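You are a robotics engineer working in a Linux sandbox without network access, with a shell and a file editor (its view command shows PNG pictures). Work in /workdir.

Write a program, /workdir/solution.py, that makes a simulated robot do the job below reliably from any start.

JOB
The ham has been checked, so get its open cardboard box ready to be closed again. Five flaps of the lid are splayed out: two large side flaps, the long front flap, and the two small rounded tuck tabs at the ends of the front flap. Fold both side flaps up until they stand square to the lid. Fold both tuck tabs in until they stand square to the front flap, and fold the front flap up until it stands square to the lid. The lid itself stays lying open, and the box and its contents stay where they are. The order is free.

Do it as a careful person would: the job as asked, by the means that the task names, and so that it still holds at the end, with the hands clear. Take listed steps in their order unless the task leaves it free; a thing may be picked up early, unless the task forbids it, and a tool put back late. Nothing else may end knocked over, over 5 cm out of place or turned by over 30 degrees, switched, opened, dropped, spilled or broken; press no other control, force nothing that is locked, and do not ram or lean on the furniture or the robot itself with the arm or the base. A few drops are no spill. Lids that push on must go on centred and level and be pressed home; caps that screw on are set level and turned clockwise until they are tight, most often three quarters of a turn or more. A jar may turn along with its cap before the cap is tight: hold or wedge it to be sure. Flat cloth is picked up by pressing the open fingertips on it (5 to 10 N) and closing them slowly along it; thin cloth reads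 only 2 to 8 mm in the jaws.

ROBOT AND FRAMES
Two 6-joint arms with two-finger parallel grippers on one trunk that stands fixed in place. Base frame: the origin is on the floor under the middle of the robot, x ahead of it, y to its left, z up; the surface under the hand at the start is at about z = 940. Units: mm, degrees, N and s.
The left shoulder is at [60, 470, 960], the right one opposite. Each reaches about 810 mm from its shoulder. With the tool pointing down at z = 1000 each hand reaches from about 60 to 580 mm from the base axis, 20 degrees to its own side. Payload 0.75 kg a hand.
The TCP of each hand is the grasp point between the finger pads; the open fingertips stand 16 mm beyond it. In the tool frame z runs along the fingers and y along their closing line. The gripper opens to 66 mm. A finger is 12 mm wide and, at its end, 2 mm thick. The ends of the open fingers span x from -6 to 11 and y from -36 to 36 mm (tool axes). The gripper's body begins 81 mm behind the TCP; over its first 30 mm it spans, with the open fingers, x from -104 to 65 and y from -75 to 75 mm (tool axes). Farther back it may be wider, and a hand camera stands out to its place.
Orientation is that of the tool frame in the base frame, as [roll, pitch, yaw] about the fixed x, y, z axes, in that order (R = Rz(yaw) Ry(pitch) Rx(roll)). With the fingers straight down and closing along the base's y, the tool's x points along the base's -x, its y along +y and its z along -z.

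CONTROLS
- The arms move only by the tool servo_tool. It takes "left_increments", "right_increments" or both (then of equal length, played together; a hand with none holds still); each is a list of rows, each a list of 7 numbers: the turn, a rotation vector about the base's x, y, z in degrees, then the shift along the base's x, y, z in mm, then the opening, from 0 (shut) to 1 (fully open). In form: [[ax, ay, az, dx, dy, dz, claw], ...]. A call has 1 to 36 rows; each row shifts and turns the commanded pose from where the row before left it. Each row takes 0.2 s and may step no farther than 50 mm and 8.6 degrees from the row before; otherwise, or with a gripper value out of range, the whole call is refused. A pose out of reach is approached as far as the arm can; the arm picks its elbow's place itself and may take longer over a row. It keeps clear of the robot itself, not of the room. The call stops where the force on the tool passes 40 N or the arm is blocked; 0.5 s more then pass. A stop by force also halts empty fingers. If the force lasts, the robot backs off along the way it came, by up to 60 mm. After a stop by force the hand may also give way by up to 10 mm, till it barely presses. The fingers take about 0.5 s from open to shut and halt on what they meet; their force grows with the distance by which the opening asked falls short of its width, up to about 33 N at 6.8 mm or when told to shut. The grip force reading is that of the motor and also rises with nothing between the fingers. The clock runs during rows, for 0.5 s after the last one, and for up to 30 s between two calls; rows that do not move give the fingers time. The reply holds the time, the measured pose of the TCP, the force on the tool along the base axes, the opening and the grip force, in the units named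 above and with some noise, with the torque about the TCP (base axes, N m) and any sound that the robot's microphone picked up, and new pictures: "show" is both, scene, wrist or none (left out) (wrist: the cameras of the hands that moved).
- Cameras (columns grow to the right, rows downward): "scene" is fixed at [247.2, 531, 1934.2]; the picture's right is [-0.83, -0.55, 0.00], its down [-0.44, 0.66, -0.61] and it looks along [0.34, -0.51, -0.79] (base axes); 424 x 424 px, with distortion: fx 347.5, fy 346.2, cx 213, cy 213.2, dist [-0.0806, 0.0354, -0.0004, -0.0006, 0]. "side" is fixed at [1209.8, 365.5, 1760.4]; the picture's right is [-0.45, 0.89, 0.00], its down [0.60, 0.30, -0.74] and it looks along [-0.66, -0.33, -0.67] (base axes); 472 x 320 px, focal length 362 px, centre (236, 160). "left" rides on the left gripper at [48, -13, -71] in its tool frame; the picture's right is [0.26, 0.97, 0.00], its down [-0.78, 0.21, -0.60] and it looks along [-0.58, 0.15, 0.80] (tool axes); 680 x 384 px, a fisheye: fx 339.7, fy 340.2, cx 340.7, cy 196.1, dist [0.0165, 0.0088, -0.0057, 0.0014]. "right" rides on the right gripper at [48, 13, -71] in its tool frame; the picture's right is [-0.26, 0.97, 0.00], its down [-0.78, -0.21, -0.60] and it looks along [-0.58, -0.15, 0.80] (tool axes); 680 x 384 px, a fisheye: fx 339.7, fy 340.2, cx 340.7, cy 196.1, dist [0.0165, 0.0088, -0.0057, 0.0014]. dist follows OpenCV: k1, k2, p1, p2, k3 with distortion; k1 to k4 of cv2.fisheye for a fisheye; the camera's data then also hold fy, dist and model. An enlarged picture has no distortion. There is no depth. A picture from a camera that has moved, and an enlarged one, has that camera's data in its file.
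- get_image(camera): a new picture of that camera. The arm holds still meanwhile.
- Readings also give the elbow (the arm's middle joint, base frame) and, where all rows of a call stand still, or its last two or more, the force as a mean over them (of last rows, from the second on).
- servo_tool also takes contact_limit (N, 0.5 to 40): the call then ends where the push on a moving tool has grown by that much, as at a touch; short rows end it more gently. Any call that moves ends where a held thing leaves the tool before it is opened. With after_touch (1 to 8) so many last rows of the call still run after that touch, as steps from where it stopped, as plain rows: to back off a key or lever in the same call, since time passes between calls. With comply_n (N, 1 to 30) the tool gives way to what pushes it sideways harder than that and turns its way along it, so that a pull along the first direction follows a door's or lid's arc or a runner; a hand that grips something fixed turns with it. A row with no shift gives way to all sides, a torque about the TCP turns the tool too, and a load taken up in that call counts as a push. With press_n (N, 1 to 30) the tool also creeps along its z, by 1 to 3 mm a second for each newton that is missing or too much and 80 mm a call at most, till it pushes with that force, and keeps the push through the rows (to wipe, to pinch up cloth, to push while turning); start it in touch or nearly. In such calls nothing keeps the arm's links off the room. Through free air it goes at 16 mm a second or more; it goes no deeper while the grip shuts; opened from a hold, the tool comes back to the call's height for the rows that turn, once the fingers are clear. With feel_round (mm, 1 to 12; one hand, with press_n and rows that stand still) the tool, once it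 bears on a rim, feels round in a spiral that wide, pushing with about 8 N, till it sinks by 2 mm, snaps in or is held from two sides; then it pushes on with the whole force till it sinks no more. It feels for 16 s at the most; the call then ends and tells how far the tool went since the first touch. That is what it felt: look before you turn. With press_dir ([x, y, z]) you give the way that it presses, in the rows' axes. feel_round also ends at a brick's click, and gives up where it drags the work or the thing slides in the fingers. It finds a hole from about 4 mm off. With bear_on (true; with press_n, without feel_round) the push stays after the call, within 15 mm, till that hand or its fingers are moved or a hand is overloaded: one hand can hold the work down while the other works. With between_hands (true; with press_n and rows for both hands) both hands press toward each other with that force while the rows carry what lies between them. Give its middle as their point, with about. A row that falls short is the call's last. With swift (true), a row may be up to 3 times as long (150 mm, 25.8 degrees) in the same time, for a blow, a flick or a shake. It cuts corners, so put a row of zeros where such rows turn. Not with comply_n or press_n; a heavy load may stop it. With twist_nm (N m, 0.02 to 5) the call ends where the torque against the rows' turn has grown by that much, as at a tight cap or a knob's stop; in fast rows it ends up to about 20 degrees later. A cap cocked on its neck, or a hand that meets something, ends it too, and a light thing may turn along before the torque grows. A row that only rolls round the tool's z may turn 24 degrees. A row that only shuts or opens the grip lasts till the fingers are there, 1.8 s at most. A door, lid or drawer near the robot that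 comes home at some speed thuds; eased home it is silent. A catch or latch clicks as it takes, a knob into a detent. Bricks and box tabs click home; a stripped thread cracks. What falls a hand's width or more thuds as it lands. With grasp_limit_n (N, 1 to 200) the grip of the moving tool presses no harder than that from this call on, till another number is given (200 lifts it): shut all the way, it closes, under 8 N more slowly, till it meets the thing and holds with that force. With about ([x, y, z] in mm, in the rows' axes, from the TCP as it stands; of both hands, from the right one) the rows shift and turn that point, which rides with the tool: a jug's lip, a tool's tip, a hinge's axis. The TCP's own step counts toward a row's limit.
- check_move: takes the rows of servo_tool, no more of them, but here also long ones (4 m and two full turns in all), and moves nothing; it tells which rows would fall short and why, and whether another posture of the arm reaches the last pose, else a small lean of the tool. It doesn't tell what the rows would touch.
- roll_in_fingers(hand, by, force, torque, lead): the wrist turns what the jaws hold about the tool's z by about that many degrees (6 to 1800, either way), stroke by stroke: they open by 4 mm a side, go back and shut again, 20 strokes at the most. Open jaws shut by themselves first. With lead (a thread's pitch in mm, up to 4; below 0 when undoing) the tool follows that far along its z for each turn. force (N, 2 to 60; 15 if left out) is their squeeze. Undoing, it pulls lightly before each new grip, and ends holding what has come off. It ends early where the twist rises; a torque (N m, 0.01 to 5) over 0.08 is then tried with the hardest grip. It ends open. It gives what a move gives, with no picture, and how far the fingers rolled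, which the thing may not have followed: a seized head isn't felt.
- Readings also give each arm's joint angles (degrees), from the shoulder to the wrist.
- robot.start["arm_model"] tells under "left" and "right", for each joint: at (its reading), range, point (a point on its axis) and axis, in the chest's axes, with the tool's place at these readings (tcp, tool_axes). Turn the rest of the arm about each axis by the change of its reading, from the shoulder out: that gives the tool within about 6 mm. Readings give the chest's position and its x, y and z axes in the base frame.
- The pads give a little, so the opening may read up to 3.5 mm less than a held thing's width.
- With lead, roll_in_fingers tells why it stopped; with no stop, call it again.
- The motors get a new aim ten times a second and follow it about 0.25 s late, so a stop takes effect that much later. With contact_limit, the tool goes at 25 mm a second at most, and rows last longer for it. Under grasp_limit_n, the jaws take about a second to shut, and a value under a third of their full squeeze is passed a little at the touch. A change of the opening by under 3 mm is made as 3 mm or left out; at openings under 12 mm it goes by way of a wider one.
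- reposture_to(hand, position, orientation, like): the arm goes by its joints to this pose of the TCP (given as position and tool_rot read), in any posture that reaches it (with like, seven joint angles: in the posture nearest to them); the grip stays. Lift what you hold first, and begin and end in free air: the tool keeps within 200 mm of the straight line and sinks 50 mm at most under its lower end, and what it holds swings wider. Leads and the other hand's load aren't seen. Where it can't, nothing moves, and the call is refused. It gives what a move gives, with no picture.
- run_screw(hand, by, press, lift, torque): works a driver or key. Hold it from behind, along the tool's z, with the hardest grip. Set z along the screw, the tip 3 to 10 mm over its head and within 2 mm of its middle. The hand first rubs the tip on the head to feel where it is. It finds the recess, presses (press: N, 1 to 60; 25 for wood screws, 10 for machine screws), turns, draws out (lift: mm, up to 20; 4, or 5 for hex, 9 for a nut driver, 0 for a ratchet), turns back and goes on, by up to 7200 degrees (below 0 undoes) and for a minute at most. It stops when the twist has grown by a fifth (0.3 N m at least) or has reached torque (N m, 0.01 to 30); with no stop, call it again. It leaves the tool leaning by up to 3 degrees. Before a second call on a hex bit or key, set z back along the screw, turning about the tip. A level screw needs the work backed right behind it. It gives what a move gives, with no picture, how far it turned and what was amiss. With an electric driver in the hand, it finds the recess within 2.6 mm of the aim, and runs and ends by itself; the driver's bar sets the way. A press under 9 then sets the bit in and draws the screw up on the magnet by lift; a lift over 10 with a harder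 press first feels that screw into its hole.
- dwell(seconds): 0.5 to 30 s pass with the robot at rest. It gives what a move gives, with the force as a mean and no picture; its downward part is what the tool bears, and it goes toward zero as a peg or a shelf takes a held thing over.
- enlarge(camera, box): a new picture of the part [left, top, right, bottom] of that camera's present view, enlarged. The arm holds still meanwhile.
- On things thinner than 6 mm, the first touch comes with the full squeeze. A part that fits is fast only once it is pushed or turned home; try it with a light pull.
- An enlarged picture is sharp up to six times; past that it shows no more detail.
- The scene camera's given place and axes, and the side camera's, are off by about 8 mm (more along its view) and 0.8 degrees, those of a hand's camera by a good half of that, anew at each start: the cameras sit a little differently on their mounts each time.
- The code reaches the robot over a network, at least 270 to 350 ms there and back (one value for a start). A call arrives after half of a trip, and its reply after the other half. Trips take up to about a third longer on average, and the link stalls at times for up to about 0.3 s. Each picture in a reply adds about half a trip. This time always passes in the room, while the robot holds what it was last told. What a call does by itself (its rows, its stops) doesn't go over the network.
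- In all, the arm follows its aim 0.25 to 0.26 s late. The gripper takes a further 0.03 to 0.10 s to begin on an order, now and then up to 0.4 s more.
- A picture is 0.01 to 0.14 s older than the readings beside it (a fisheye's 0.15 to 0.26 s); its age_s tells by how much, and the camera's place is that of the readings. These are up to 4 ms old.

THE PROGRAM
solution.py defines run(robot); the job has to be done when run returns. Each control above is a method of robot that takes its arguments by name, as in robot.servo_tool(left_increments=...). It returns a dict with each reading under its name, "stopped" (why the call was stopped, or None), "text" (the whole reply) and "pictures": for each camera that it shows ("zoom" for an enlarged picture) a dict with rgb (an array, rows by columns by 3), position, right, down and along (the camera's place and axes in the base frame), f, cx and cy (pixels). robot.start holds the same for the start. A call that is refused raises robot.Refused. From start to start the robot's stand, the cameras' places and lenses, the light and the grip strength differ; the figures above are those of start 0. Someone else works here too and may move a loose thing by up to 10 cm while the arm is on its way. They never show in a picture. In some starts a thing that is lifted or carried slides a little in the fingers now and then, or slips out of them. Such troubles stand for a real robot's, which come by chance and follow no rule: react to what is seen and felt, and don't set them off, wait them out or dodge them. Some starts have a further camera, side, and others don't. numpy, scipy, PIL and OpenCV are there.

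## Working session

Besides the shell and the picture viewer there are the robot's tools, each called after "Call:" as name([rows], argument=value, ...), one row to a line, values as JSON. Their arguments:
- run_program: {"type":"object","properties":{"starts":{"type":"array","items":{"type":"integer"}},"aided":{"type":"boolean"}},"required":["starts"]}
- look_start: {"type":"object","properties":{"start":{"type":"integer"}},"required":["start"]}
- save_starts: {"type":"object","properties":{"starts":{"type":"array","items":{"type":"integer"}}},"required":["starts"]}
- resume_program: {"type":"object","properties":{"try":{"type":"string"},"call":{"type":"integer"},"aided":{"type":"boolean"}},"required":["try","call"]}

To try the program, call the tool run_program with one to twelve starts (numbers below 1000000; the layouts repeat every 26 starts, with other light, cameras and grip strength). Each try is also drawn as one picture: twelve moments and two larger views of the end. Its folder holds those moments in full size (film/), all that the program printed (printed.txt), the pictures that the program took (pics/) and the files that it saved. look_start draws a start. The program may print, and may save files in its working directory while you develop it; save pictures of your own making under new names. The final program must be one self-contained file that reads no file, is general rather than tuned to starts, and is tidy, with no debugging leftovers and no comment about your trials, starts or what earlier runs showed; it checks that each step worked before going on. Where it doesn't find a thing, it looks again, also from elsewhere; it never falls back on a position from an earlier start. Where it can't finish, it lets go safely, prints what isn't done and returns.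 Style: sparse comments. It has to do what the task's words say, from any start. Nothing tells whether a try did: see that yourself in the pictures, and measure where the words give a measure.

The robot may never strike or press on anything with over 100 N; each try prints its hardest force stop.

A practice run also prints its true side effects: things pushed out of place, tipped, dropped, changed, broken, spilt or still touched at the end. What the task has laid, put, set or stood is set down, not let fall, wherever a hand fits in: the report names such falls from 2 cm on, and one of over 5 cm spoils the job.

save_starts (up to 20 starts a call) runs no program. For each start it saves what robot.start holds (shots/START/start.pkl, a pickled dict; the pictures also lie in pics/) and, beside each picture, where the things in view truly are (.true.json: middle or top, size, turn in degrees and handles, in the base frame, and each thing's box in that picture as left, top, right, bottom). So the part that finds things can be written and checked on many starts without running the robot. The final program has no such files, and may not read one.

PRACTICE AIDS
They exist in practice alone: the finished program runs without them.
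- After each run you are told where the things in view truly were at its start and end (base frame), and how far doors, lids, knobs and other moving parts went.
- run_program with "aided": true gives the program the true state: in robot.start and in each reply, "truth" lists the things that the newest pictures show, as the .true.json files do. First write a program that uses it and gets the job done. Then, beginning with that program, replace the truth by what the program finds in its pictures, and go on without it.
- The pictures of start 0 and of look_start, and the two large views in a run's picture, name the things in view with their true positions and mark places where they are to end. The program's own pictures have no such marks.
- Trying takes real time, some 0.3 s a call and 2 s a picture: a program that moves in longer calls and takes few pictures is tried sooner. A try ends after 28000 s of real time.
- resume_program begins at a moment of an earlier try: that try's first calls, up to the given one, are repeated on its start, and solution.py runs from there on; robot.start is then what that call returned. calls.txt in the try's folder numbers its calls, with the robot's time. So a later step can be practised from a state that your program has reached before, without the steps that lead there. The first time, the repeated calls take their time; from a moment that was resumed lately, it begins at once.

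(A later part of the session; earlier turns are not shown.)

```bash
cd /workdir; python3 -c "
import pickle,json,glob
import numpy as np
for s in range(40):
    d=pickle.load(open(f'shots/{s}/start.pkl','rb'))
    t=json.load(open(f'shots/{s}/pics/000_scene.true.json'))
    print(s, list(d['pictures']), d['pictures']['scene']['position'], d['pictures']['scene']['rgb'].shape, d['pictures']['scene']['f'], d['pictures'].get('side',{}).get('position'), d['left_position'])
    for th in t['things']:
        print('    ',th['name'],th['centre'],th.get('axis'),th.get('pivot'),th.get('now'),th.get('shut_open'),th.get('handles'))
" | head -170
```

```text
0 ['scene', 'right', 'left', 'side'] [ 247.2  531.  1934.2] (424, 424, 3) 347.5 [1209.8  365.5 1760.4] [300.4, 469.5, 1157.6]
     near side flap [762.0, 353.0, 1071.0] [-0.96, 0.0, -0.29] [916.0, 299.0, 1085.0] 60.1 [0.0, 80.0] None
     far side flap [762.0, -353.0, 1071.0] [0.96, 0.0, 0.29] [916.0, -299.0, 1085.0] 60.1 [0.0, 80.0] None
     near tuck tab [561.0, 353.0, 1023.0] [-1.0, 0.0, 0.07] [617.0, 311.0, 995.0] 60.0 [0.0, 80.0] None
     far tuck tab [561.0, -353.0, 1023.0] [1.0, 0.0, -0.07] [617.0, -310.0, 995.0] 60.0 [0.0, 80.0] None
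     front flap [552.0, 0.0, 999.0] [0.0, 1.0, 0.0] [617.0, -1818.0, 995.0] 20.8 [90.0, 21.0] [[499.0, 60.0, 1003.0]]
1 ['scene', 'right', 'left', 'side'] [ 832.7  580.3 1887.8] (424, 424, 3) 383.2 [ 757.6 -717.2 1785.9] [300.2, 469.7, 1158.5]
     near side flap [762.0, 303.0, 1071.0] [-0.96, 0.0, -0.29] [916.0, 249.0, 1085.0] 60.1 [0.0, 80.0] None
     far side flap [762.0, -403.0, 1071.0] [0.96, 0.0, 0.29] [916.0, -349.0, 1085.0] 60.1 [0.0, 80.0] None
     near tuck tab [561.0, 303.0, 1023.0] [-1.0, 0.0, 0.07] [617.0, 261.0, 995.0] 60.0 [0.0, 80.0] None
     far tuck tab [561.0, -403.0, 1023.0] [1.0, 0.0, -0.07] [617.0, -360.0, 995.0] 60.0 [0.0, 80.0] None
     front flap [552.0, -50.0, 999.0] [0.0, 1.0, 0.0] [617.0, -1868.0, 995.0] 20.8 [90.0, 21.0] [[499.0, 10.0, 1003.0]]
2 ['scene', 'right', 'left', 'side'] [1049.4 -602.3 1643.5] (424, 424, 3) 299.8 [1310.   -27.6 1644.3] [300.4, 470.2, 1158.3]
     near side flap [712.0, 353.0, 1071.0] [-0.96, 0.0, -0.29] [866.0, 299.0, 1085.0] 60.1 [0.0, 80.0] None
     far side flap [712.0, -353.0, 1071.0] [0.96, 0.0, 0.29] [866.0, -299.0, 1085.0] 60.1 [0.0, 80.0] None
     near tuck tab [511.0, 353.0, 1023.0] [-1.0, 0.0, 0.07] [567.0, 311.0, 995.0] 60.0 [0.0, 80.0] None
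     far tuck tab [511.0, -353.0, 1023.0] [1.0, 0.0, -0.07] [567.0, -310.0, 995.0] 60.0 [0.0, 80.0] None
     front flap [502.0, 0.0, 999.0] [0.0, 1.0, 0.0] [567.0, -1818.0, 995.0] 20.8 [90.0, 21.0] [[449.0, 60.0, 1003.0]]
3 ['scene', 'right', 'left', 'side'] [1158.8  400.1 1792.4] (424, 424, 3) 293.9 [ 104.6 -607.9 1792.2] [300.2, 469.9, 1158.4]
     near side flap [762.0, 353.0, 1071.0] [-0.96, 0.0, -0.29] [916.0, 299.0, 1085.0] 60.1 [0.0, 80.0] None
     far side flap [762.0, -353.0, 1071.0] [0.96, 0.0, 0.29] [916.0, -299.0, 1085.0] 60.1 [0.0, 80.0] None
     near tuck tab [561.0, 353.0, 1023.0] [-1.0, 0.0, 0.07] [617.0, 311.0, 995.0] 60.0 [0.0, 80.0] None
     far tuck tab [561.0, -353.0, 1023.0] [1.0, 0.0, -0.07] [617.0, -310.0, 995.0] 60.0 [0.0, 80.0] None
     front flap [552.0, 0.0, 999.0] [0.0, 1.0, 0.0] [617.0, -1818.0, 995.0] 20.8 [90.0, 21.0] [[499.0, 60.0, 1003.0]]
4 ['scene', 'right', 'left', 'side'] [1077.6  612.7 1681.4] (424, 424, 3) 294.2 [1279.7 -262.5 1726.1] [300.3, 470.6, 1158.1]
     near side flap [762.0, 303.0, 1071.0] [-0.96, 0.0, -0.29] [916.0, 249.0, 1085.0] 60.1 [0.0, 80.0] None
     far side flap [762.0, -403.0, 1071.0] [0.96, 0.0, 0.29] [916.0, -349.0, 1085.0] 60.1 [0.0, 80.0] None
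     near tuck tab [561.0, 303.0, 1023.0] [-1.0, 0.0, 0.07] [617.0, 261.0, 995.0] 60.0 [0.0, 80.0] None
     far tuck tab [561.0, -403.0, 1023.0] [1.0, 0.0, -0.07] [617.0, -360.0, 995.0] 60.0 [0.0, 80.0] None
     front flap [552.0, -50.0, 999.0] [0.0, 1.0, 0.0] [617.0, -1868.0, 995.0] 20.8 [90.0, 21.0] [[499.0, 10.0, 1003.0]]
5 ['scene', 'right', 'left', 'side'] [1184.   359.2 1709.8] (424, 424, 3) 293.2 [ 197.1 -895.  2066.9] [300.5, 469.6, 1158.0]
     near side flap [712.0, 353.0, 1071.0] [-0.96, 0.0, -0.29] [866.0, 299.0, 1085.0] 60.1 [0.0, 80.0] None
     far side flap [712.0, -353.0, 1071.0] [0.96, 0.0, 0.29] [866.0, -299.0, 1085.0] 60.1 [0.0, 80.0] None
     near tuck tab [511.0, 353.0, 1023.0] [-1.0, 0.0, 0.07] [567.0, 311.0, 995.0] 60.0 [0.0, 80.0] None
     far tuck tab [511.0, -353.0, 1023.0] [1.0, 0.0, -0.07] [567.0, -310.0, 995.0] 60.0 [0.0, 80.0] None
     front flap [502.0, 0.0, 999.0] [0.0, 1.0, 0.0] [567.0, -1818.0, 995.0] 20.8 [90.0, 21.0] [[449.0, 60.0, 1003.0]]
6 ['scene', 'right', 'left', 'side'] [ 283.7  591.  1899.5] (424, 424, 3) 365.2 [1057.8 -216.4 1958.4] [300.0, 470.3, 1158.2]
     near side flap [762.0, 353.0, 1071.0] [-0.96, 0.0, -0.29] [916.0, 299.0, 1085.0] 60.1 [0.0, 80.0] None
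     far side flap [762.0, -353.0, 1071.0] [0.96, 0.0, 0.29] [916.0, -299.0, 1085.0] 60.1 [0.0, 80.0] None
     near tuck tab [561.0, 353.0, 1023.0] [-1.0, 0.0, 0.07] [617.0, 311.0, 995.0] 60.0 [0.0, 80.0] None
     far tuck tab [561.0, -353.0, 1023.0] [1.0, 0.0, -0.07] [617.0, -310.0, 995.0] 60.0 [0.0, 80.0] None
     front flap [552.0, 0.0, 999.0] [0.0, 1.0, 0.0] [617.0, -1818.0, 995.0] 20.8 [90.0, 21.0] [[499.0, 60.0, 1003.0]]
7 ['scene', 'right', 'left', 'side'] [1175.3 -521.2 1670.7] (424, 424, 3) 301.7 [ 617.9 -823.7 1670.8] [300.4, 469.8, 1157.7]
     near side flap [762.0, 303.0, 1071.0] [-0.96, 0.0, -0.29] [916.0, 249.0, 1085.0] 60.1 [0.0, 80.0] None
     far side flap [762.0, -403.0, 1071.0] [0.96, 0.0, 0.29] [916.0, -349.0, 1085.0] 60.1 [0.0, 80.0] None
     near tuck tab [561.0, 303.0, 1023.0] [-1.0, 0.0, 0.07] [617.0, 261.0, 995.0] 60.0 [0.0, 80.0] None
     far tuck tab [561.0, -403.0, 1023.0] [1.0, 0.0, -0.07] [617.0, -360.0, 995.0] 60.0 [0.0, 80.0] None
     front flap [552.0, -50.0, 999.0] [0.0, 1.0, 0.0] [617.0, -1868.0, 995.0] 20.8 [90.0, 21.0] [[499.0, 10.0, 1003.0]]
8 ['scene', 'right', 'left', 'side'] [1056.4  360.2 1843.6] (424, 424, 3) 292.5 [ 838.8 -557.  1857.8] [300.1, 469.8, 1158.5]
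     near side flap [712.0, 353.0, 1071.0] [-0.96, 0.0, -0.29] [866.0, 299.0, 1085.0] 60.1 [0.0, 80.0] None
     far side flap [712.0, -353.0, 1071.0] [0.96, 0.0, 0.29] [866.0, -299.0, 1085.0] 60.1 [0.0, 80.0] None
     near tuck tab [511.0, 353.0, 1023.0] [-1.0, 0.0, 0.07] [567.0, 311.0, 995.0] 60.0 [0.0, 80.0] None
     far tuck tab [511.0, -353.0, 1023.0] [1.0, 0.0, -0.07] [567.0, -310.0, 995.0] 60.0 [0.0, 80.0] None
     front flap [502.0, 0.0, 999.0] [0.0, 1.0, 0.0] [567.0, -1818.0, 995.0] 20.8 [90.0, 21.0] [[449.0, 60.0, 1003.0]]
9 ['scene', 'right', 'left', 'side'] [1316.5 -152.4 2220.3] (424, 424, 3) 458.1 [ 203.2  485.1 1942.9] [300.2, 470.2, 1158.5]
     near side flap [762.0, 303.0, 1071.0] [-0.96, 0.0, -0.29] [916.0, 249.0, 1085.0] 60.1 [0.0, 80.0] None
     far side flap [762.0, -403.0, 1071.0] [0.96, 0.0, 0.29] [916.0, -349.0, 1085.0] 60.1 [0.0, 80.0] None
     near tuck tab [561.0, 303.0, 1023.0] [-1.0, 0.0, 0.07] [617.0, 261.0, 995.0] 60.0 [0.0, 80.0] None
     far tuck tab [561.0, -403.0, 1023.0] [1.0, 0.0, -0.07] [617.0, -360.0, 995.0] 60.0 [0.0, 80.0] None
     front flap [552.0, -50.0, 999.0] [0.0, 1.0, 0.0] [617.0, -1868.0, 995.0] 20.8 [90.0, 21.0] [[499.0, 10.0, 1003.0]]
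10 ['scene', 'right', 'left', 'side'] [1075.8 -355.3 1824.9] (424, 424, 3) 292.6 [ 841.   587.8 1824.8] [300.1, 470.1, 1158.0]
     near side flap [712.0, 353.0, 1071.0] [-0.96, 0.0, -0.29] [866.0, 299.0, 1085.0] 60.1 [0.0, 80.0] None
     far side flap [712.0, -353.0, 1071.0] [0.96, 0.0, 0.29] [866.0, -299.0, 1085.0] 60.1 [0.0, 80.0] None
     near tuck tab [511.0, 353.0, 1023.0] [-1.0, 0.0, 0.07] [567.0, 311.0, 995.0] 60.0 [0.0, 80.0] None
     far tuck tab [511.0, -353.0, 1023.0] [1.0, 0.0, -0.07] [567.0, -310.0, 995.0] 60.0 [0.0, 80.0] None
     front flap [502.0, 0.0, 999.0] [0.0, 1.0, 0.0] [567.0, -1818.0, 995.0] 20.8 [90.0, 21.0] [[449.0, 60.0, 1003.0]]
11 ['scene', 'right', 'left', 'side'] [1110.2  323.2 1814.4] (424, 424, 3) 293.3 [1023.4 -452.  1814.2] [300.1, 469.8, 1158.4]
     near side flap [712.0, 353.0, 1071.0] [-0.96, 0.0, -0.29] [866.0, 299.0, 1085.0] 60.1 [0.0, 80.0] None
     far side flap [712.0, -353.0, 1071.0] [0.96, 0.0, 0.29] [866.0, -299.0, 1085.0] 60.1 [0.0, 80.0] None
     near tuck tab [511.0, 353.0, 1023.0] [-1.0, 0.0, 0.07] [567.0, 311.0, 995.0] 60.0 [0.0, 80.0] None
     far tuck tab [511.0, -353.0, 1023.0] [1.0, 0.0, -0.07] [567.0, -310.0, 995.0] 60.0 [0.0, 80.0] None
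     front flap [502.0, 0.0, 999.0] [0.0, 1.0, 0.0] [567.0, -1818.0, 995.0] 20.8 [90.0, 21.0] [[449.0, 60.0, 1003.0]]
12 ['scene', 'right', 'left', 'side'] [1026.  -358.9 1870.8] (424, 424, 3) 326.8 [ 129.7 -539.5 1871.2] [300.7, 469.9, 1158.3]
     near side flap [712.0, 353.0, 1071.0] [-0.96, 0.0, -0.29] [866.0, 299.0, 1085.0] 60.1 [0.0, 80.0] None
     far side flap [712.0, -353.0, 1071.0] [0.96, 0.0, 0.29] [866.0, -299.0, 1085.0] 60.1 [0.0, 80.0] None
     near tuck tab [511.0, 353.0, 1023.0] [-1.0, 0.0, 0.07] [567.0, 311.0, 995.0] 60.0 [0.0, 80.0] None
     far tuck tab [511.0, -353.0, 1023.0] [1.0, 0.0, -0.07] [567.0, -310.0, 995.0] 60.0 [0.0, 80.0] None
     front flap [502.0, 0.0, 999.0] [0.0, 1.0, 0.0] [567.0, -1818.0, 995.0] 20.8 [90.0, 21.0] [[449.0, 60.0, 1003.0]]
13 ['scene', 'right', 'left', 'side'] [1042.3 -495.7 1763.7] (424, 424, 3) 294.8 [ 980.5  554.3 1763.6] [300.3, 470.2, 1158.3]
     near side flap [712.0, 353.0, 1071.0] [-0.96, 0.0, -0.29] [866.0, 299.0, 1085.0] 60.1 [0.0, 80.0] None
     far side flap [712.0, -353.0, 1071.0] [0.96, 0.0, 0.29] [866.0, -299.0, 1085.0] 60.1 [0.0, 80.0] None
     near tuck tab [511.0, 353.0, 1023.0] [-1.0, 0.0, 0.07] [567.0, 311.0, 995.0] 60.0 [0.0, 80.0] None
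     far tuck tab [511.0, -353.0, 1023.0] [1.0, 0.0, -0.07] [567.0, -310.0, 995.0] 60.0 [0.0, 80.0] None
     front flap [502.0, 0.0, 999.0] [0.0, 1.0, 0.0] [567.0, -1818.0, 995.0] 20.8 [90.0, 21.0] [[449.0, 60.0, 1003.0]]
14 ['scene', 'right', 'left', 'side'] [1217.2  378.9 1650.2] (424, 424, 3) 293.9 [ 852.7 -707.8 1689.8] [299.9, 470.0, 1158.0]
     near side flap [712.0, 353.0, 1071.0] [-0.96, 0.0, -0.29] [866.0, 299.0, 1085.0] 60.1 [0.0, 80.0] None
     far side flap [712.0, -353.0, 1071.0] [0.96, 0.0, 0.29] [866.0, -299.0, 1085.0] 60.1 [0.0, 80.0] None
     near tuck tab [511.0, 353.0, 1023.0] [-1.0, 0.0, 0.07] [567.0, 311.0, 995.0] 60.0 [0.0, 80.0] None
     far tuck tab [511.0, -353.0, 1023.0] [1.0, 0.0, -0.07] [567.0, -310.0, 995.0] 60.0 [0.0, 80.0] None
     front flap [502.0, 0.0, 999.0] [0.0, 1.0, 0.0] [567.0, -1818.0, 995.0] 20.8 [90.0, 21.0] [[449.0, 60.0, 1003.0]]
15 ['scene', 'right', 'left', 'side'] [  25.2  524.8 1818.1] (424, 424, 3) 330.8 [1149.1  225.7 1818.2] [300.6, 469.8, 1158.1]
     near side flap [712.0, 353.0, 1071.0] [-0.96, 0.0, -0.29] [866.0, 299.0, 1085.0] 60.1 [0.0, 80.0] None
     far side flap [712.0, -353.0, 1071.0] [0.96, 0.0, 0.29] [866.0, -299.0, 1085.0] 60.1 [0.0, 80.0] None
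     near tuck tab [511.0, 353.0, 1023.0] [-1.0, 0.0, 0.07] [567.0, 311.0, 995.0] 60.0 [0.0, 80.0] None
     far tuck tab [511.0, -353.0, 1023.0] [1.0, 0.0, -0.07] [567.0, -310.0, 995.0] 60.0 [0.0, 80.0] None
     front flap [502.0, 0.0, 999.0] [0.0, 1.0, 0.0] [567.0, -1818.0, 995.0] 20.8 [90.0, 21.0] [[449.0, 60.0, 1003.0]]
     packing top drawer [458.0, 504.0, 756.0] [-1.0, 0.0, 0.0] None 0.0 [0.0, 410.0] [[274.0, 504.0, 863.0]]
16 ['scene', 'right', 'left', 'side'] [ 932.3  639.5 1718.9] (424, 424, 3) 312.3 [1067.4 -126.7 1916.6] [300.2, 469.8, 1158.4]
     near side flap [712.0, 353.0, 1071.0] [-0.96, 0.0, -0.29] [866.0, 299.0, 1085.0] 60.1 [0.0, 80.0] None
     far side flap [712.0, -353.0, 1071.0] [0.96, 0.0, 0.29] [866.0, -299.0, 1085.0] 60.1 [0.0, 80.0] None
     near tuck tab [511.0, 353.0, 1023.0] [-1.0, 0.0, 0.07] [567.0, 311.0, 995.0] 60.0 [0.0, 80.0] None
     far tuck tab [511.0, -353.0, 1023.0] [1.0, 0.0, -0.07] [567.0, -310.0, 995.0] 60.0 [0.0, 80.0] None
     front flap [502.0, 0.0, 999.0] [0.0, 1.0, 0.0] [567.0, -1818.0, 995.0] 20.8 [90.0, 21.0] [[449.0, 60.0, 1003.0]]
17 ['scene', 'right', 'left', 'side'] [ 853.3  640.6 1770.2] (424, 424, 3) 326.3 [1137.8 -842.3 1918.9] [300.8, 470.2, 1158.1]
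     near side flap [712.0, 353.0, 1071.0] [-0.96, 0.0, -0.29] [866.0, 299.0, 1085.0] 60.1 [0.0, 80.0] None
     far side flap [712.0, -353.0, 1071.0] [0.96, 0.0, 0.29] [866.0, -299.0, 1085.0] 60.1 [0.0, 80.0] None
     near tuck tab [511.0, 353.0, 1023.0] [-1.0, 0.0, 0.07] [567.0, 311.0, 995.0] 60.0 [0.0, 80.0] None
     far tuck tab [511.0, -353.0, 1023.0] [1.0, 0.0, -0.07] [567.0, -310.0, 995.0] 60.0 [0.0, 80.0] None
     front flap [502.0, 0.0, 999.0] [0.0, 1.0, 0.0] [567.0, -1818.0, 995.0] 20.8 [90.0, 21.0] [[449.0, 60.0, 1003.0]]
18 ['scene', 'right', 'left', 'side'] [ 756.4  598.3 1861.6] (424, 424, 3) 371.7 [1141.9  -19.8 1862.1] [300.6, 470.1, 1158.1]
     near side flap [712.0, 353.0, 1071.0] [-0.96, 0.0, -0.29] [866.0, 299.0, 1085.0] 60.1 [0.0, 80.0] None
     far side flap [712.0, -353.0, 1071.0] [0.96, 0.0, 0.29] [866.0, -299.0, 1085.0] 60.1 [0.0, 80.0] None
     near tuck tab [511.0, 353.0, 1023.0] [-1.0, 0.0, 0.07] [567.0, 311.0, 995.0] 60.0 [0.0, 80.0] None
     far tuck tab [511.0, -353.0, 1023.0] [1.0, 0.0, -0.07] [567.0, -310.0, 995.0] 60.0 [0.0, 80.0] None
     front flap [502.0, 0.0, 999.0] [0.0, 1.0, 0.0] [567.0, -1818.0, 995.0] 20.8 [90.0, 21.0] [[449.0, 60.0, 1003.0]]
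19 ['scene', 'right', 'left', 'side'] [1069.1  528.3 1706.7] (424, 424, 3) 295.2 [1097.3 -288.3 1842.2] [300.6, 469.9, 1158.3]
     near side flap [712.0, 353.0, 1071.0] [-0.96, 0.0, -0.29] [866.0, 299.0, 1085.0] 60.1 [0.0, 80.0] None
     far side flap [712.0, -353.0, 1071.0] [0.96, 0.0, 0.29] [866.0, -299.0, 1085.0] 60.1 [0.0, 80.0] None
     near tuck tab [511.0, 353.0, 1023.0] [-1.0, 0.0, 0.07] [567.0, 311.0, 995.0] 60.0 [0.0, 80.0] None
     far tuck tab [511.0, -353.0, 1023.0] [1.0, 0.0, -0.07] [567.0, -310.0, 995.0] 60.0 [0.0, 80.0] None
     front flap [502.0, 0.0, 999.0] [0.0, 1.0, 0.0] [567.0, -1818.0, 995.0] 20.8 [90.0, 21.0] [[449.0, 60.0, 1003.0]]
20 ['scene', 'right', 'left', 'side'] [ 571.1  722.9 1784.5] (424, 424, 3) 413.1 [1126.6 -355.1 1776.2] [300.4, 469.9, 1157.4]
     near side flap [712.0, 353.0, 1071.0] [-0.96, 0.0, -0.29] [866.0, 299.0, 1085.0] 60.1 [0.0, 80.0] None
     far side flap [712.0, -353.0, 1071.0] [0.96, 0.0, 0.29] [866.0, -299.0, 1085.0] 60.1 [0.0, 80.0] None
     near tuck tab [511.0, 353.0, 1023.0] [-1.0, 0.0, 0.07] [567.0, 311.0, 995.0] 60.0 [0.0, 80.0] None
     far tuck tab [511.0, -353.0, 1023.0] [1.0, 0.0, -0.07] [567.0, -310.0, 995.0] 60.0 [0.0, 80.0] None
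     front flap [502.0, 0.0, 999.0] [0.0, 1.0, 0.0] [567.0, -1818.0, 995.0] 20.8 [90.0, 21.0] [[449.0, 60.0, 1003.0]]
21 ['scene', 'right', 'left', 'side'] [1256.2  -25.5 1729.4] (424, 424, 3) 302.1 [ 838.6 -934.  2006.9] [300.1, 470.4, 1158.4]
     near side flap [712.0, 353.0, 1071.0] [-0.96, 0.0, -0.29] [866.0, 299.0, 1085.0] 60.1 [0.0, 80.0] None
     far side flap [712.0, -353.0, 1071.0] [0.96, 0.0, 0.29] [866.0, -299.0, 1085.0] 60.1 [0.0, 80.0] None
     near tuck tab [511.0, 353.0, 1023.0] [-1.0, 0.0, 0.07] [567.0, 311.0, 995.0] 60.0 [0.0, 80.0] None
     far tuck tab [511.0, -353.0, 1023.0] [1.0, 0.0, -0.07] [567.0, -310.0, 995.0] 60.0 [0.0, 80.0] None
     front flap [502.0, 0.0, 999.0] [0.0, 1.0, 0.0] [567.0, -1818.0, 995.0] 20.8 [90.0, 21.0] [[449.0, 60.0, 1003.0]]
22 ['scene', 'right', 'left', 'side'] [ 704.2 -664.1 1806.1] (424, 424, 3) 374.5 [1152.   217.2 1809.3] [300.1, 470.4, 1158.0]
     near side flap [712.0, 353.0, 1071.0] [-0.96, 0.0, -0.29] [866.0, 299.0, 1085.0] 60.1 [0.0, 80.0] None
     far side flap [712.0, -353.0, 1071.0] [0.96, 0.0, 0.29] [866.0, -299.0, 1085.0] 60.1 [0.0, 80.0] None
     near tuck tab [511.0, 353.0, 1023.0] [-1.0, 0.0, 0.07] [567.0, 311.0, 995.0] 60.0 [0.0, 80.0] None
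     far tuck tab [511.0, -353.0, 1023.0] [1.0, 0.0, -0.07] [567.0, -310.0, 995.0] 60.0 [0.0, 80.0] None
     front flap [502.0, 0.0, 999.0] [0.0, 1.0, 0.0] [567.0, -1818.0, 995.0] 20.8 [90.0, 21.0] [[449.0, 60.0, 1003.0]]
23 ['scene', 'right', 'left', 'side'] [1052.3 -421.5 1811.5] (424, 424, 3) 292.5 [ 928.1  593.3 1768.3] [300.2, 470.3, 1157.7]
     near side flap [712.0, 353.0, 1071.0] [-0.96, 0.0, -0.29] [866.0, 299.0, 1085.0] 60.1 [0.0, 80.0] None
     far side flap [712.0, -353.0, 1071.0] [0.96, 0.0, 0.29] [866.0, -299.0, 1085.0] 60.1 [0.0, 80.0] None
     near tuck tab [511.0, 353.0, 1023.0] [-1.0, 0.0, 0.07] [567.0, 311.0, 995.0] 60.0 [0.0, 80.0] None
     far tuck tab [511.0, -353.0, 1023.0] [1.0, 0.0, -0.07] [567.0, -310.0, 995.0] 60.0 [0.0, 80.0] None
     front flap [502.0, 0.0, 999.0] [0.0, 1.0, 0.0] [567.0, -1818.0, 995.0] 20.8 [90.0, 21.0] [[449.0, 60.0, 1003.0]]
24 ['scene', 'right', 'left', 'side'] [1137.1 -475.6 1672.4] (424, 424, 3) 292.9 [ 638.3  621.9 1874.9] [300.8, 470.6, 1158.1]
     near side flap [712.0, 353.0, 1071.0] [-0.96, 0.0, -0.29] [866.0, 299.0, 1085.0] 60.1 [0.0, 80.0] None
     far side flap [712.0, -353.0, 1071.0] [0.96, 0.0, 0.29] [866.0, -299.0, 1085.0] 60.1 [0.0, 80.0] None
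     near tuck tab [511.0, 353.0, 1023.0] [-1.0, 0.0, 0.07] [567.0, 311.0, 995.0] 60.0 [0.0, 80.0] None
     far tuck tab [511.0, -353.0, 1023.0] [1.0, 0.0, -0.07] [567.0, -310.0, 995.0] 60.0 [0.0, 80.0] None
     front flap [502.0, 0.0, 999.0] [0.0, 1.0, 0.0] [567.0, -1818.0, 995.0] 20.8 [90.0, 21.0] [[449.0, 60.0, 1003.0]]
25 ['scene', 'right', 'left', 'side'] [ 894.  -660.3 1720. ] (424, 424, 3) 320.5 [ 308.9 -754.2 1720.5] [300.4, 470.2, 1158.2]
     near side flap [712.0, 353.0, 1071.0] [-0.96, 0.0, -0.29] [866.0, 299.0, 1085.0] 60.1 [0.0, 80.0] None
     far side flap [712.0, -353.0, 1071.0] [0.96, 0.0, 0.29] [866.0, -299.0, 1085.0] 60.1 [0.0, 80.0] None
     near tuck tab [511.0, 353.0, 1023.0] [-1.0, 0.0, 0.07] [567.0, 311.0, 995.0] 60.0 [0.0, 80.0] None
     far tuck tab [511.0, -353.0, 1023.0] [1.0, 0.0, -0.07] [567.0, -310.0, 995.0] 60.0 [0.0, 80.0] None
     front flap [502.0, 0.0, 999.0] [0.0, 1.0, 0.0] [567.0, -1818.0, 995.0] 20.8 [90.0, 21.0] [[449.0, 60.0, 1003.0]]
26 ['scene', 'right', 'left', 'side'] [1184.6  528.5 1654.8] (424, 424, 3) 294.1 [ 592.8  581.6 1947.7] [300.3, 469.8, 1157.5]
     near side flap [762.0, 353.0, 1071.0] [-0.96, 0.0, -0.29] [916.0, 299.0, 1085.0] 60.1 [0.0, 80.0] None
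     far side flap [762.0, -353.0, 1071.0] [0.96, 0.0, 0.29] [916.0, -299.0, 1085.0] 60.1 [0.0, 80.0] None
     near tuck tab [561.0, 353.0, 1023.0] [-1.0, 0.0, 0.07] [617.0, 311.0, 995.0] 60.0 [0.0, 80.0] None
     far tuck tab [561.0, -353.0, 1023.0] [1.0, 0.0, -0.07] [617.0, -310.0, 995.0] 60.0 [0.0, 80.0] None
     front flap [552.0, 0.0, 999.0] [0.0, 1.0, 0.0] [617.0, -1818.0, 995.0] 20.8 [90.0, 21.0] [[499.0, 60.0, 1003.0]]
27 ['scene', 'right', 'left', 'side'] [ 958.7  670.2 1724.7] (424, 424, 3) 308.4 [  75.2  651.2 1724.6] [300.2, 469.9, 1158.4]
     near side flap [762.0, 303.0, 1071.0] [-0.96, 0.0, -0.29] [916.0, 249.0, 1085.0] 60.1 [0.0, 80.0] None
     far side flap [762.0, -403.0, 1071.0] [0.96, 0.0, 0.29] [916.0, -349.0, 1085.0] 60.1 [0.0, 80.0] None
     near tuck tab [561.0, 303.0, 1023.0] [-1.0, 0.0, 0.07] [617.0, 261.0, 995.0] 60.0 [0.0, 80.0] None
     far tuck tab [561.0, -403.0, 1023.0] [1.0, 0.0, -0.07] [617.0, -360.0, 995.0] 60.0 [0.0, 80.0] None
     front flap [552.0, -50.0, 999.0] [0.0, 1.0, 0.0] [617.0, -1868.0, 995.0] 20.8 [90.0, 21.0] [[499.0, 10.0, 1003.0]]
28 ['scene', 'right', 'left', 'side'] [ 867.9  637.8 1764.3] (424, 424, 3) 323.1 [ 954.5 -279.8 1952.2] [300.5, 470.0, 1158.7]Exception ignored on flushing sys.stdout:
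BrokenPipeError: [Errno 32] Broken pipe
```

```bash
cd /workdir; mkdir -p tmp; python3 -c "
import pickle,cv2
import numpy as np
for part in range(2):
    ims=[]
    for s in range(part*12,part*12+12):
        d=pickle.load(open(f'shots/{s}/start.pkl','rb'))
        im=cv2.resize(d['pictures']['scene']['rgb'],(424,424))
        im=im.copy();cv2.putText(im,str(s),(5,20),0,0.7,(255,255,0),2)
        ims.append(im)
    M=np.vstack([np.hstack(ims[i*4:i*4+4]) for i in range(3)])
    cv2.imwrite(f'tmp/scenes{part}.png',M[:,:,::-1])
"
```

```text
(no output)
```

View /workdir/tmp/scenes0.png

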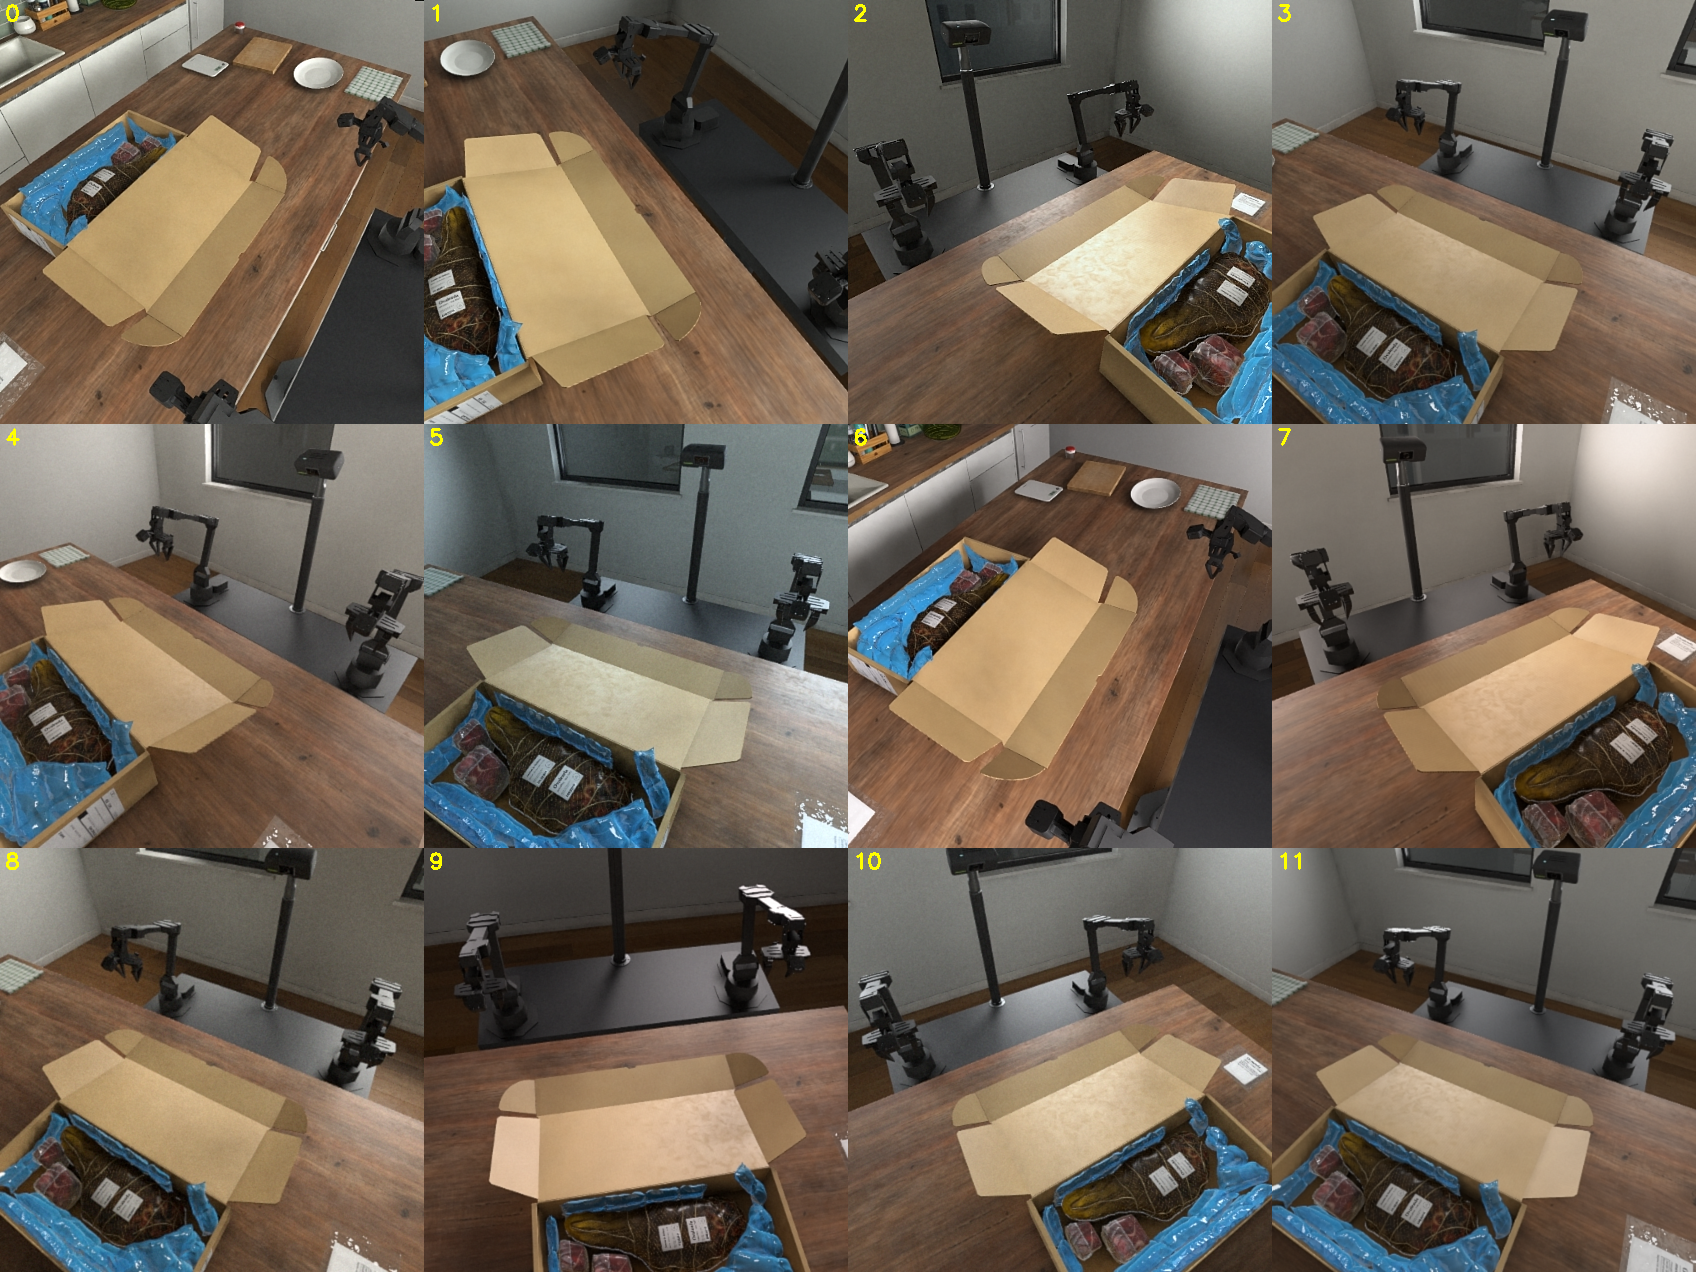

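View /workdir/tmp/scenes1.png

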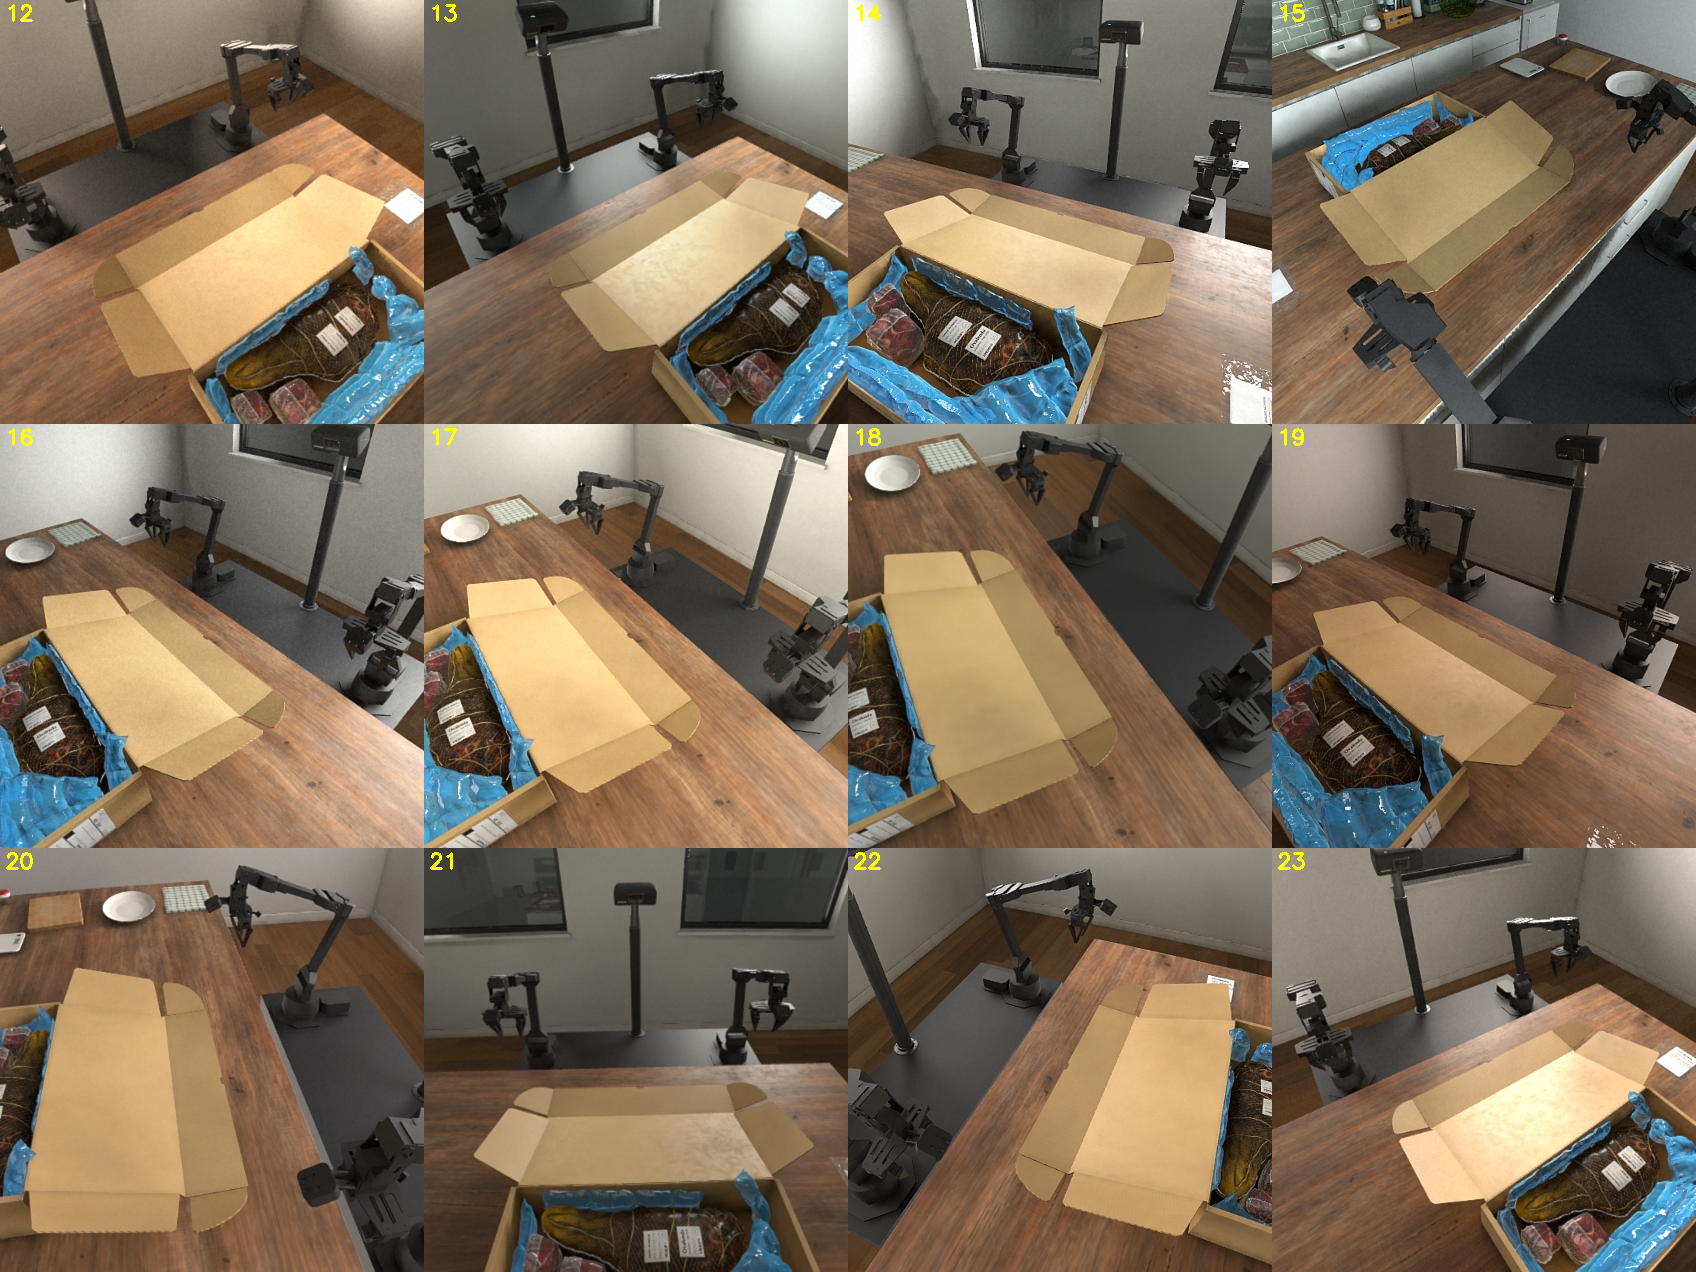

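```bash
cd /workdir; mkdir -p dev; cat > dev/lib0.py <<'EOF'
import numpy as np, pickle, time
from scipy.spatial.transform import Rotation as Rot

def unit(v):
    v=np.asarray(v,float); return v/np.linalg.norm(v)
def frame(z, xhint):
    z=unit(z); x=np.asarray(xhint,float); x=unit(x-z*(x@z)); return np.column_stack([x,np.cross(z,x),z])
def pose(r,h):
    return np.array(r[h+'_position'],float), Rot.from_euler('xyz',r[h+'_tool_rot'],degrees=True).as_matrix()
def truth(r):
    t=r.get('truth')
    if not t: return None
    if isinstance(t,dict): t=t.get('things',t)
    return {x['name']:x for x in t}
def angles(r):
    t=truth(r)
    return None if t is None else {k.replace(' flap','').replace(' tuck',''):v.get('now') for k,v in t.items()}
class Bot:
    def __init__(s,robot):
        s.r=robot; s.last=robot.start
        s.cmd={h:pose(robot.start,h) for h in ('left','right')}
        s.claw={'left':1.0,'right':1.0}
        s.log=[]
    def rows(s,h,goals,claw,step,turn):
        p,R=s.cmd[h]; out=[]
        for q,Q in goals:
            rv=Rot.from_matrix(Q@R.T).as_rotvec(degrees=True)
            n=int(max(1,np.ceil(np.linalg.norm(q-p)/step),np.ceil(np.linalg.norm(rv)/turn)))
            out+=[[*(rv/n),*((q-p)/n),claw]]*n
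            p,R=q,Q
        return out
    def go(s,goals,claw=None,step=35,turn=7,show=None,hold=0,tag='',**kw):
        rows={}
        for h,g in goals.items():
            if claw is not None: s.claw[h]=claw
            rows[h]=s.rows(h,g,s.claw[h],step,turn)
        n=max(map(len,rows.values()))+hold
        for h in rows: rows[h]=rows[h]+[[0]*6+[s.claw[h]]]*(n-len(rows[h]))
        for i in range(0,n,36):
            a={h+'_increments':[list(map(float,x)) for x in rows[h][i:i+36]] for h in rows}
            if show and i+36>=n: a['show']=show
            s.last=s.r.servo_tool(**a,**kw)
            if s.last['stopped']: break
        for h,g in goals.items():
            s.cmd[h]=g[-1]
            p,R=pose(s.last,h)
            e=Rot.from_matrix(R@g[-1][1].T).as_rotvec(degrees=True)
            print(tag,h,'t',s.last['time'],'cmd',np.round(g[-1][0],1),'err',np.round(p-g[-1][0],1),np.round(e,1),'F',s.last[h+'_contact_force'],'gap',s.last[h+'_finger_gap'],s.last['stopped'],angles(s.last) if show else '')
        s.log.append((tag,{h:s.cmd[h] for h in goals},s.last))
        return s.last
EOF
cat > dev/e1.py <<'EOF'
def run(robot):
    b=Bot(robot)
    T=truth(robot.start); print(robot.start['truth'])
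    O=np.array([T['near tuck tab']['pivot'][0],(T['near tuck tab']['pivot'][1]+T['far tuck tab']['pivot'][1])/2,T['near tuck tab']['pivot'][2]])
    a=np.radians(16.8); U=np.array([np.cos(a),0,np.sin(a)]); V=np.array([0,1.,0]); N=np.cross(U,V)
    def side(u,r,ang,s=1):
        t=np.radians(ang); return O+U*u+s*V*(299+r*np.sin(t))+N*r*np.cos(t)
    z=unit([0.6,-0.75,-0.25]); R=frame(z,[0,0,-1])
    p0=side(70,100,85)-z*16
    b.go({'left':[(np.array([500,520,1150.]),R)]},claw=0,show='both',tag='pre')
    print(b.last['text'])
    b.go({'left':[b.cmd['left']]},tag='still')
    b.go({'left':[b.cmd['left']]},tag='still')
    b.go({'left':[(p0+[-20,40,60],R),(p0+[0,20,0],R),(p0,R)]},show='both',tag='under')
    for ang in (70,55,40,25,10,0,-5,-10,-15):
        b.go({'left':[(side(70,100,ang)-z*16,R)]},step=10,show='scene',tag='push %d'%ang)
        if b.last['stopped']: print(b.last['text']); break
    print(b.last['text'])
    p=b.cmd['left'][0]
    b.go({'left':[(p+[0,70,0],R)]},step=10,show='both',tag='back')
    for i in range(3):
        robot.dwell(seconds=5)
        print(angles(robot.get_image(camera='scene')))
EOF
cat dev/lib0.py dev/e1.py > solution.py
```

```text
(no output)
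```

Call:
run_program(starts=[0], aided=true)

```text
start 0: the program ran to its end; ended at 44 s after 20 calls; force stops 0; side effects: none; picture: runs/004_start0/film.png
truly, at the start (base frame, mm): near side flap middle [762.0, 353.0, 1071.0], turned to 60.1 degrees (shut 0.0, open 80.0); far side flap middle [762.0, -353.0, 1071.0], turned to 60.1 degrees (shut 0.0, open 80.0); near tuck tab middle [561.0, 353.0, 1023.0], turned to 60.0 degrees (shut 0.0, open 80.0); far tuck tab middle [561.0, -353.0, 1023.0], turned to 60.0 degrees (shut 0.0, open 80.0); front flap middle [552.0, 0.0, 999.0], turned to 20.8 degrees (shut 90.0, open 21.0)
truly, at the end (base frame, mm): near side flap middle [755.0, 274.0, 1095.0], turned to -23.7 degrees (shut 0.0, open 80.0); far side flap middle [763.0, -353.0, 1070.0], turned to 60.4 degrees (shut 0.0, open 80.0); near tuck tab middle [560.0, 300.0, 1043.0], turned to -11.8 degrees (shut 0.0, open 80.0); far tuck tab middle [560.0, -353.0, 1020.0], turned to 60.1 degrees (shut 0.0, open 80.0); front flap middle [552.0, 0.0, 996.0], turned to 18.2 degrees (shut 90.0, open 21.0); small air cushion middle [959.0, 211.0, 1025.0]; box lid middle [766.0, 0.0, 1040.0], turned to 197.0 degrees (shut 0.0, open 197.0); clear document bag middle [858.0, 673.0, 942.0], its own corners [[957.0, 580.0, 941.0], [952.0, 770.0, 941.0], [766.0, 765.0, 943.0], [771.0, 576.0, 943.0]], 100% lying open; delivery note middle [873.0, 673.0, 943.0], its own corners [[822.0, 747.0, 942.0], [822.0, 747.0, 942.0], [822.0, 747.0, 941.0], [822.0, 747.0, 942.0]], 27% lying open
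truly, parts that move: near side flap turns from 0 (shut) to 80 (open) degrees: 60.1 at the start, -23.7 to 60.1 on the way, -23.7 at the end; far side flap turns from 0 (shut) to 80 (open) degrees: 60.1 at the start, 60.1 to 60.4 on the way, 60.4 at the end; near tuck tab turns from 0 (shut) to 80 (open) degrees: 60 at the start, -11.8 to 60 on the way, -11.8 at the end; far tuck tab turns from 0 (shut) to 80 (open) degrees: 60 at the start, 60 to 60.1 on the way, 60.1 at the end; front flap turns from 90 (shut) to 21 (open) degrees: 20.8 at the start, 18.2 to 20.8 on the way, 18.2 at the end; box lid turns from 0 (shut) to 197 (open) degrees: 196.8 at the start, 196.7 to 197.1 on the way, 197 at the end
.1, 'front': 19.8, 'small air cushion': None, 'box lid': 196.8, 'clear document bag': None, 'delivery note': None}
push -5 left t 19.7 cmd [ 645.5  302.9 1114.6] err [  4.8   3.2 -23.9] [ 0.1  1.9 -0.2] F [15.7, 1.2, 0.0] gap 0.0 None {'near side': -10.6, 'far side': 60.3, 'near tab': 0.4, 'far tab': 60.1, 'front': 18.2, 'small air cushion': None, 'box lid': 197.1}
push -10 left t 20.9 cmd [ 645.9  294.2 1113.5] err [  4.1   3.5 -22.5] [ 0.1  1.8 -0.1] F [15.7, 0.5, 0.9] gap 0.0 None {'near side': -16.7, 'far side': 60.3, 'near tab': -5.5, 'far tab': 60.1, 'front': 18.2, 'small air cushion': None, 'box lid': 197.0}
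push -15 left t 22.2 cmd [ 646.4  285.7 1111.7] err [  3.3   3.1 -20.2] [ 0.1  1.6 -0.2] F [7.8, 2.2, 0.4] gap 0.0 None {'near side': -23.5, 'far side': 60.3, 'near tab': -11.6, 'far tab': 60.1, 'front': 18.2, 'box lid': 197.0, 'small air cushion': None}
time: 22.2
left_position: [649.7, 288.8, 1091.5]
left_tool_rot: [-175.4, 74.3, 132.9]
left_contact_force: [7.8, 2.2, 0.4]
left_ft_torque: [0.08, 0.03, -0.37]
left_finger_gap: 0.0
left_gripper_force: 25.4
left_joint angles: [3.6, 24.5, 0.0, 77.7, 79.7, 46.8, -90.7]
left_elbow: [237.9, 459.0, 1207.9]
right_position: [300.7, -470.2, 1158.1]
right_tool_rot: [180.0, -0.3, 179.8]
right_contact_force: [0.9, -0.4, 0.0]
right_ft_torque: [0.06, 0.02, -0.04]
right_finger_gap: 65.9
right_gripper_force: 0.0
right_joint angles: [-0.1, -19.2, 0.0, 90.8, 0.0, 108.8, 0.1]
right_elbow: [17.0, -470.0, 1262.9]
left joints allow a turn about the tool's z of: [80.0, -260.0]
chest position: [-0.0, 0.0, 959.9]
chest axes: [[1.0, 0.0, 0.0], [0.0, 1.0, 0.0], [0.0, 0.0, 1.0]]
back left t 24.7 cmd [ 646.4  355.7 1111.7] err [  2.6  -1.  -19.7] [-0.7  2.  -0.1] F [1.2, -1.0, -3.8] gap 0.0 None {'near side': -23.7, 'far side': 60.4, 'near tab': -11.8, 'far tab': 60.1, 'front': 18.2, 'small air cushion': None, 'box lid': 197.0, 'clear document bag': None, 'delivery note': None}
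{'near side': -23.7, 'far side': 60.4, 'near tab': -11.8, 'far tab': 60.1, 'front': 18.2, 'small air cushion': None, 'box lid': 197.0, 'clear document bag': None, 'delivery note': None}
{'near side': -23.7, 'far side': 60.4, 'near tab': -11.8, 'far tab': 60.1, 'front': 18.2, 'small air cushion': None, 'box lid': 197.0, 'clear document bag': None, 'delivery note': None}
{'near side': -23.7, 'far side': 60.4, 'near tab': -11.8, 'far tab': 60.1, 'front': 18.2, 'small air cushion': None, 'box lid': 197.0, 'clear document bag': None, 'delivery note': None}
```

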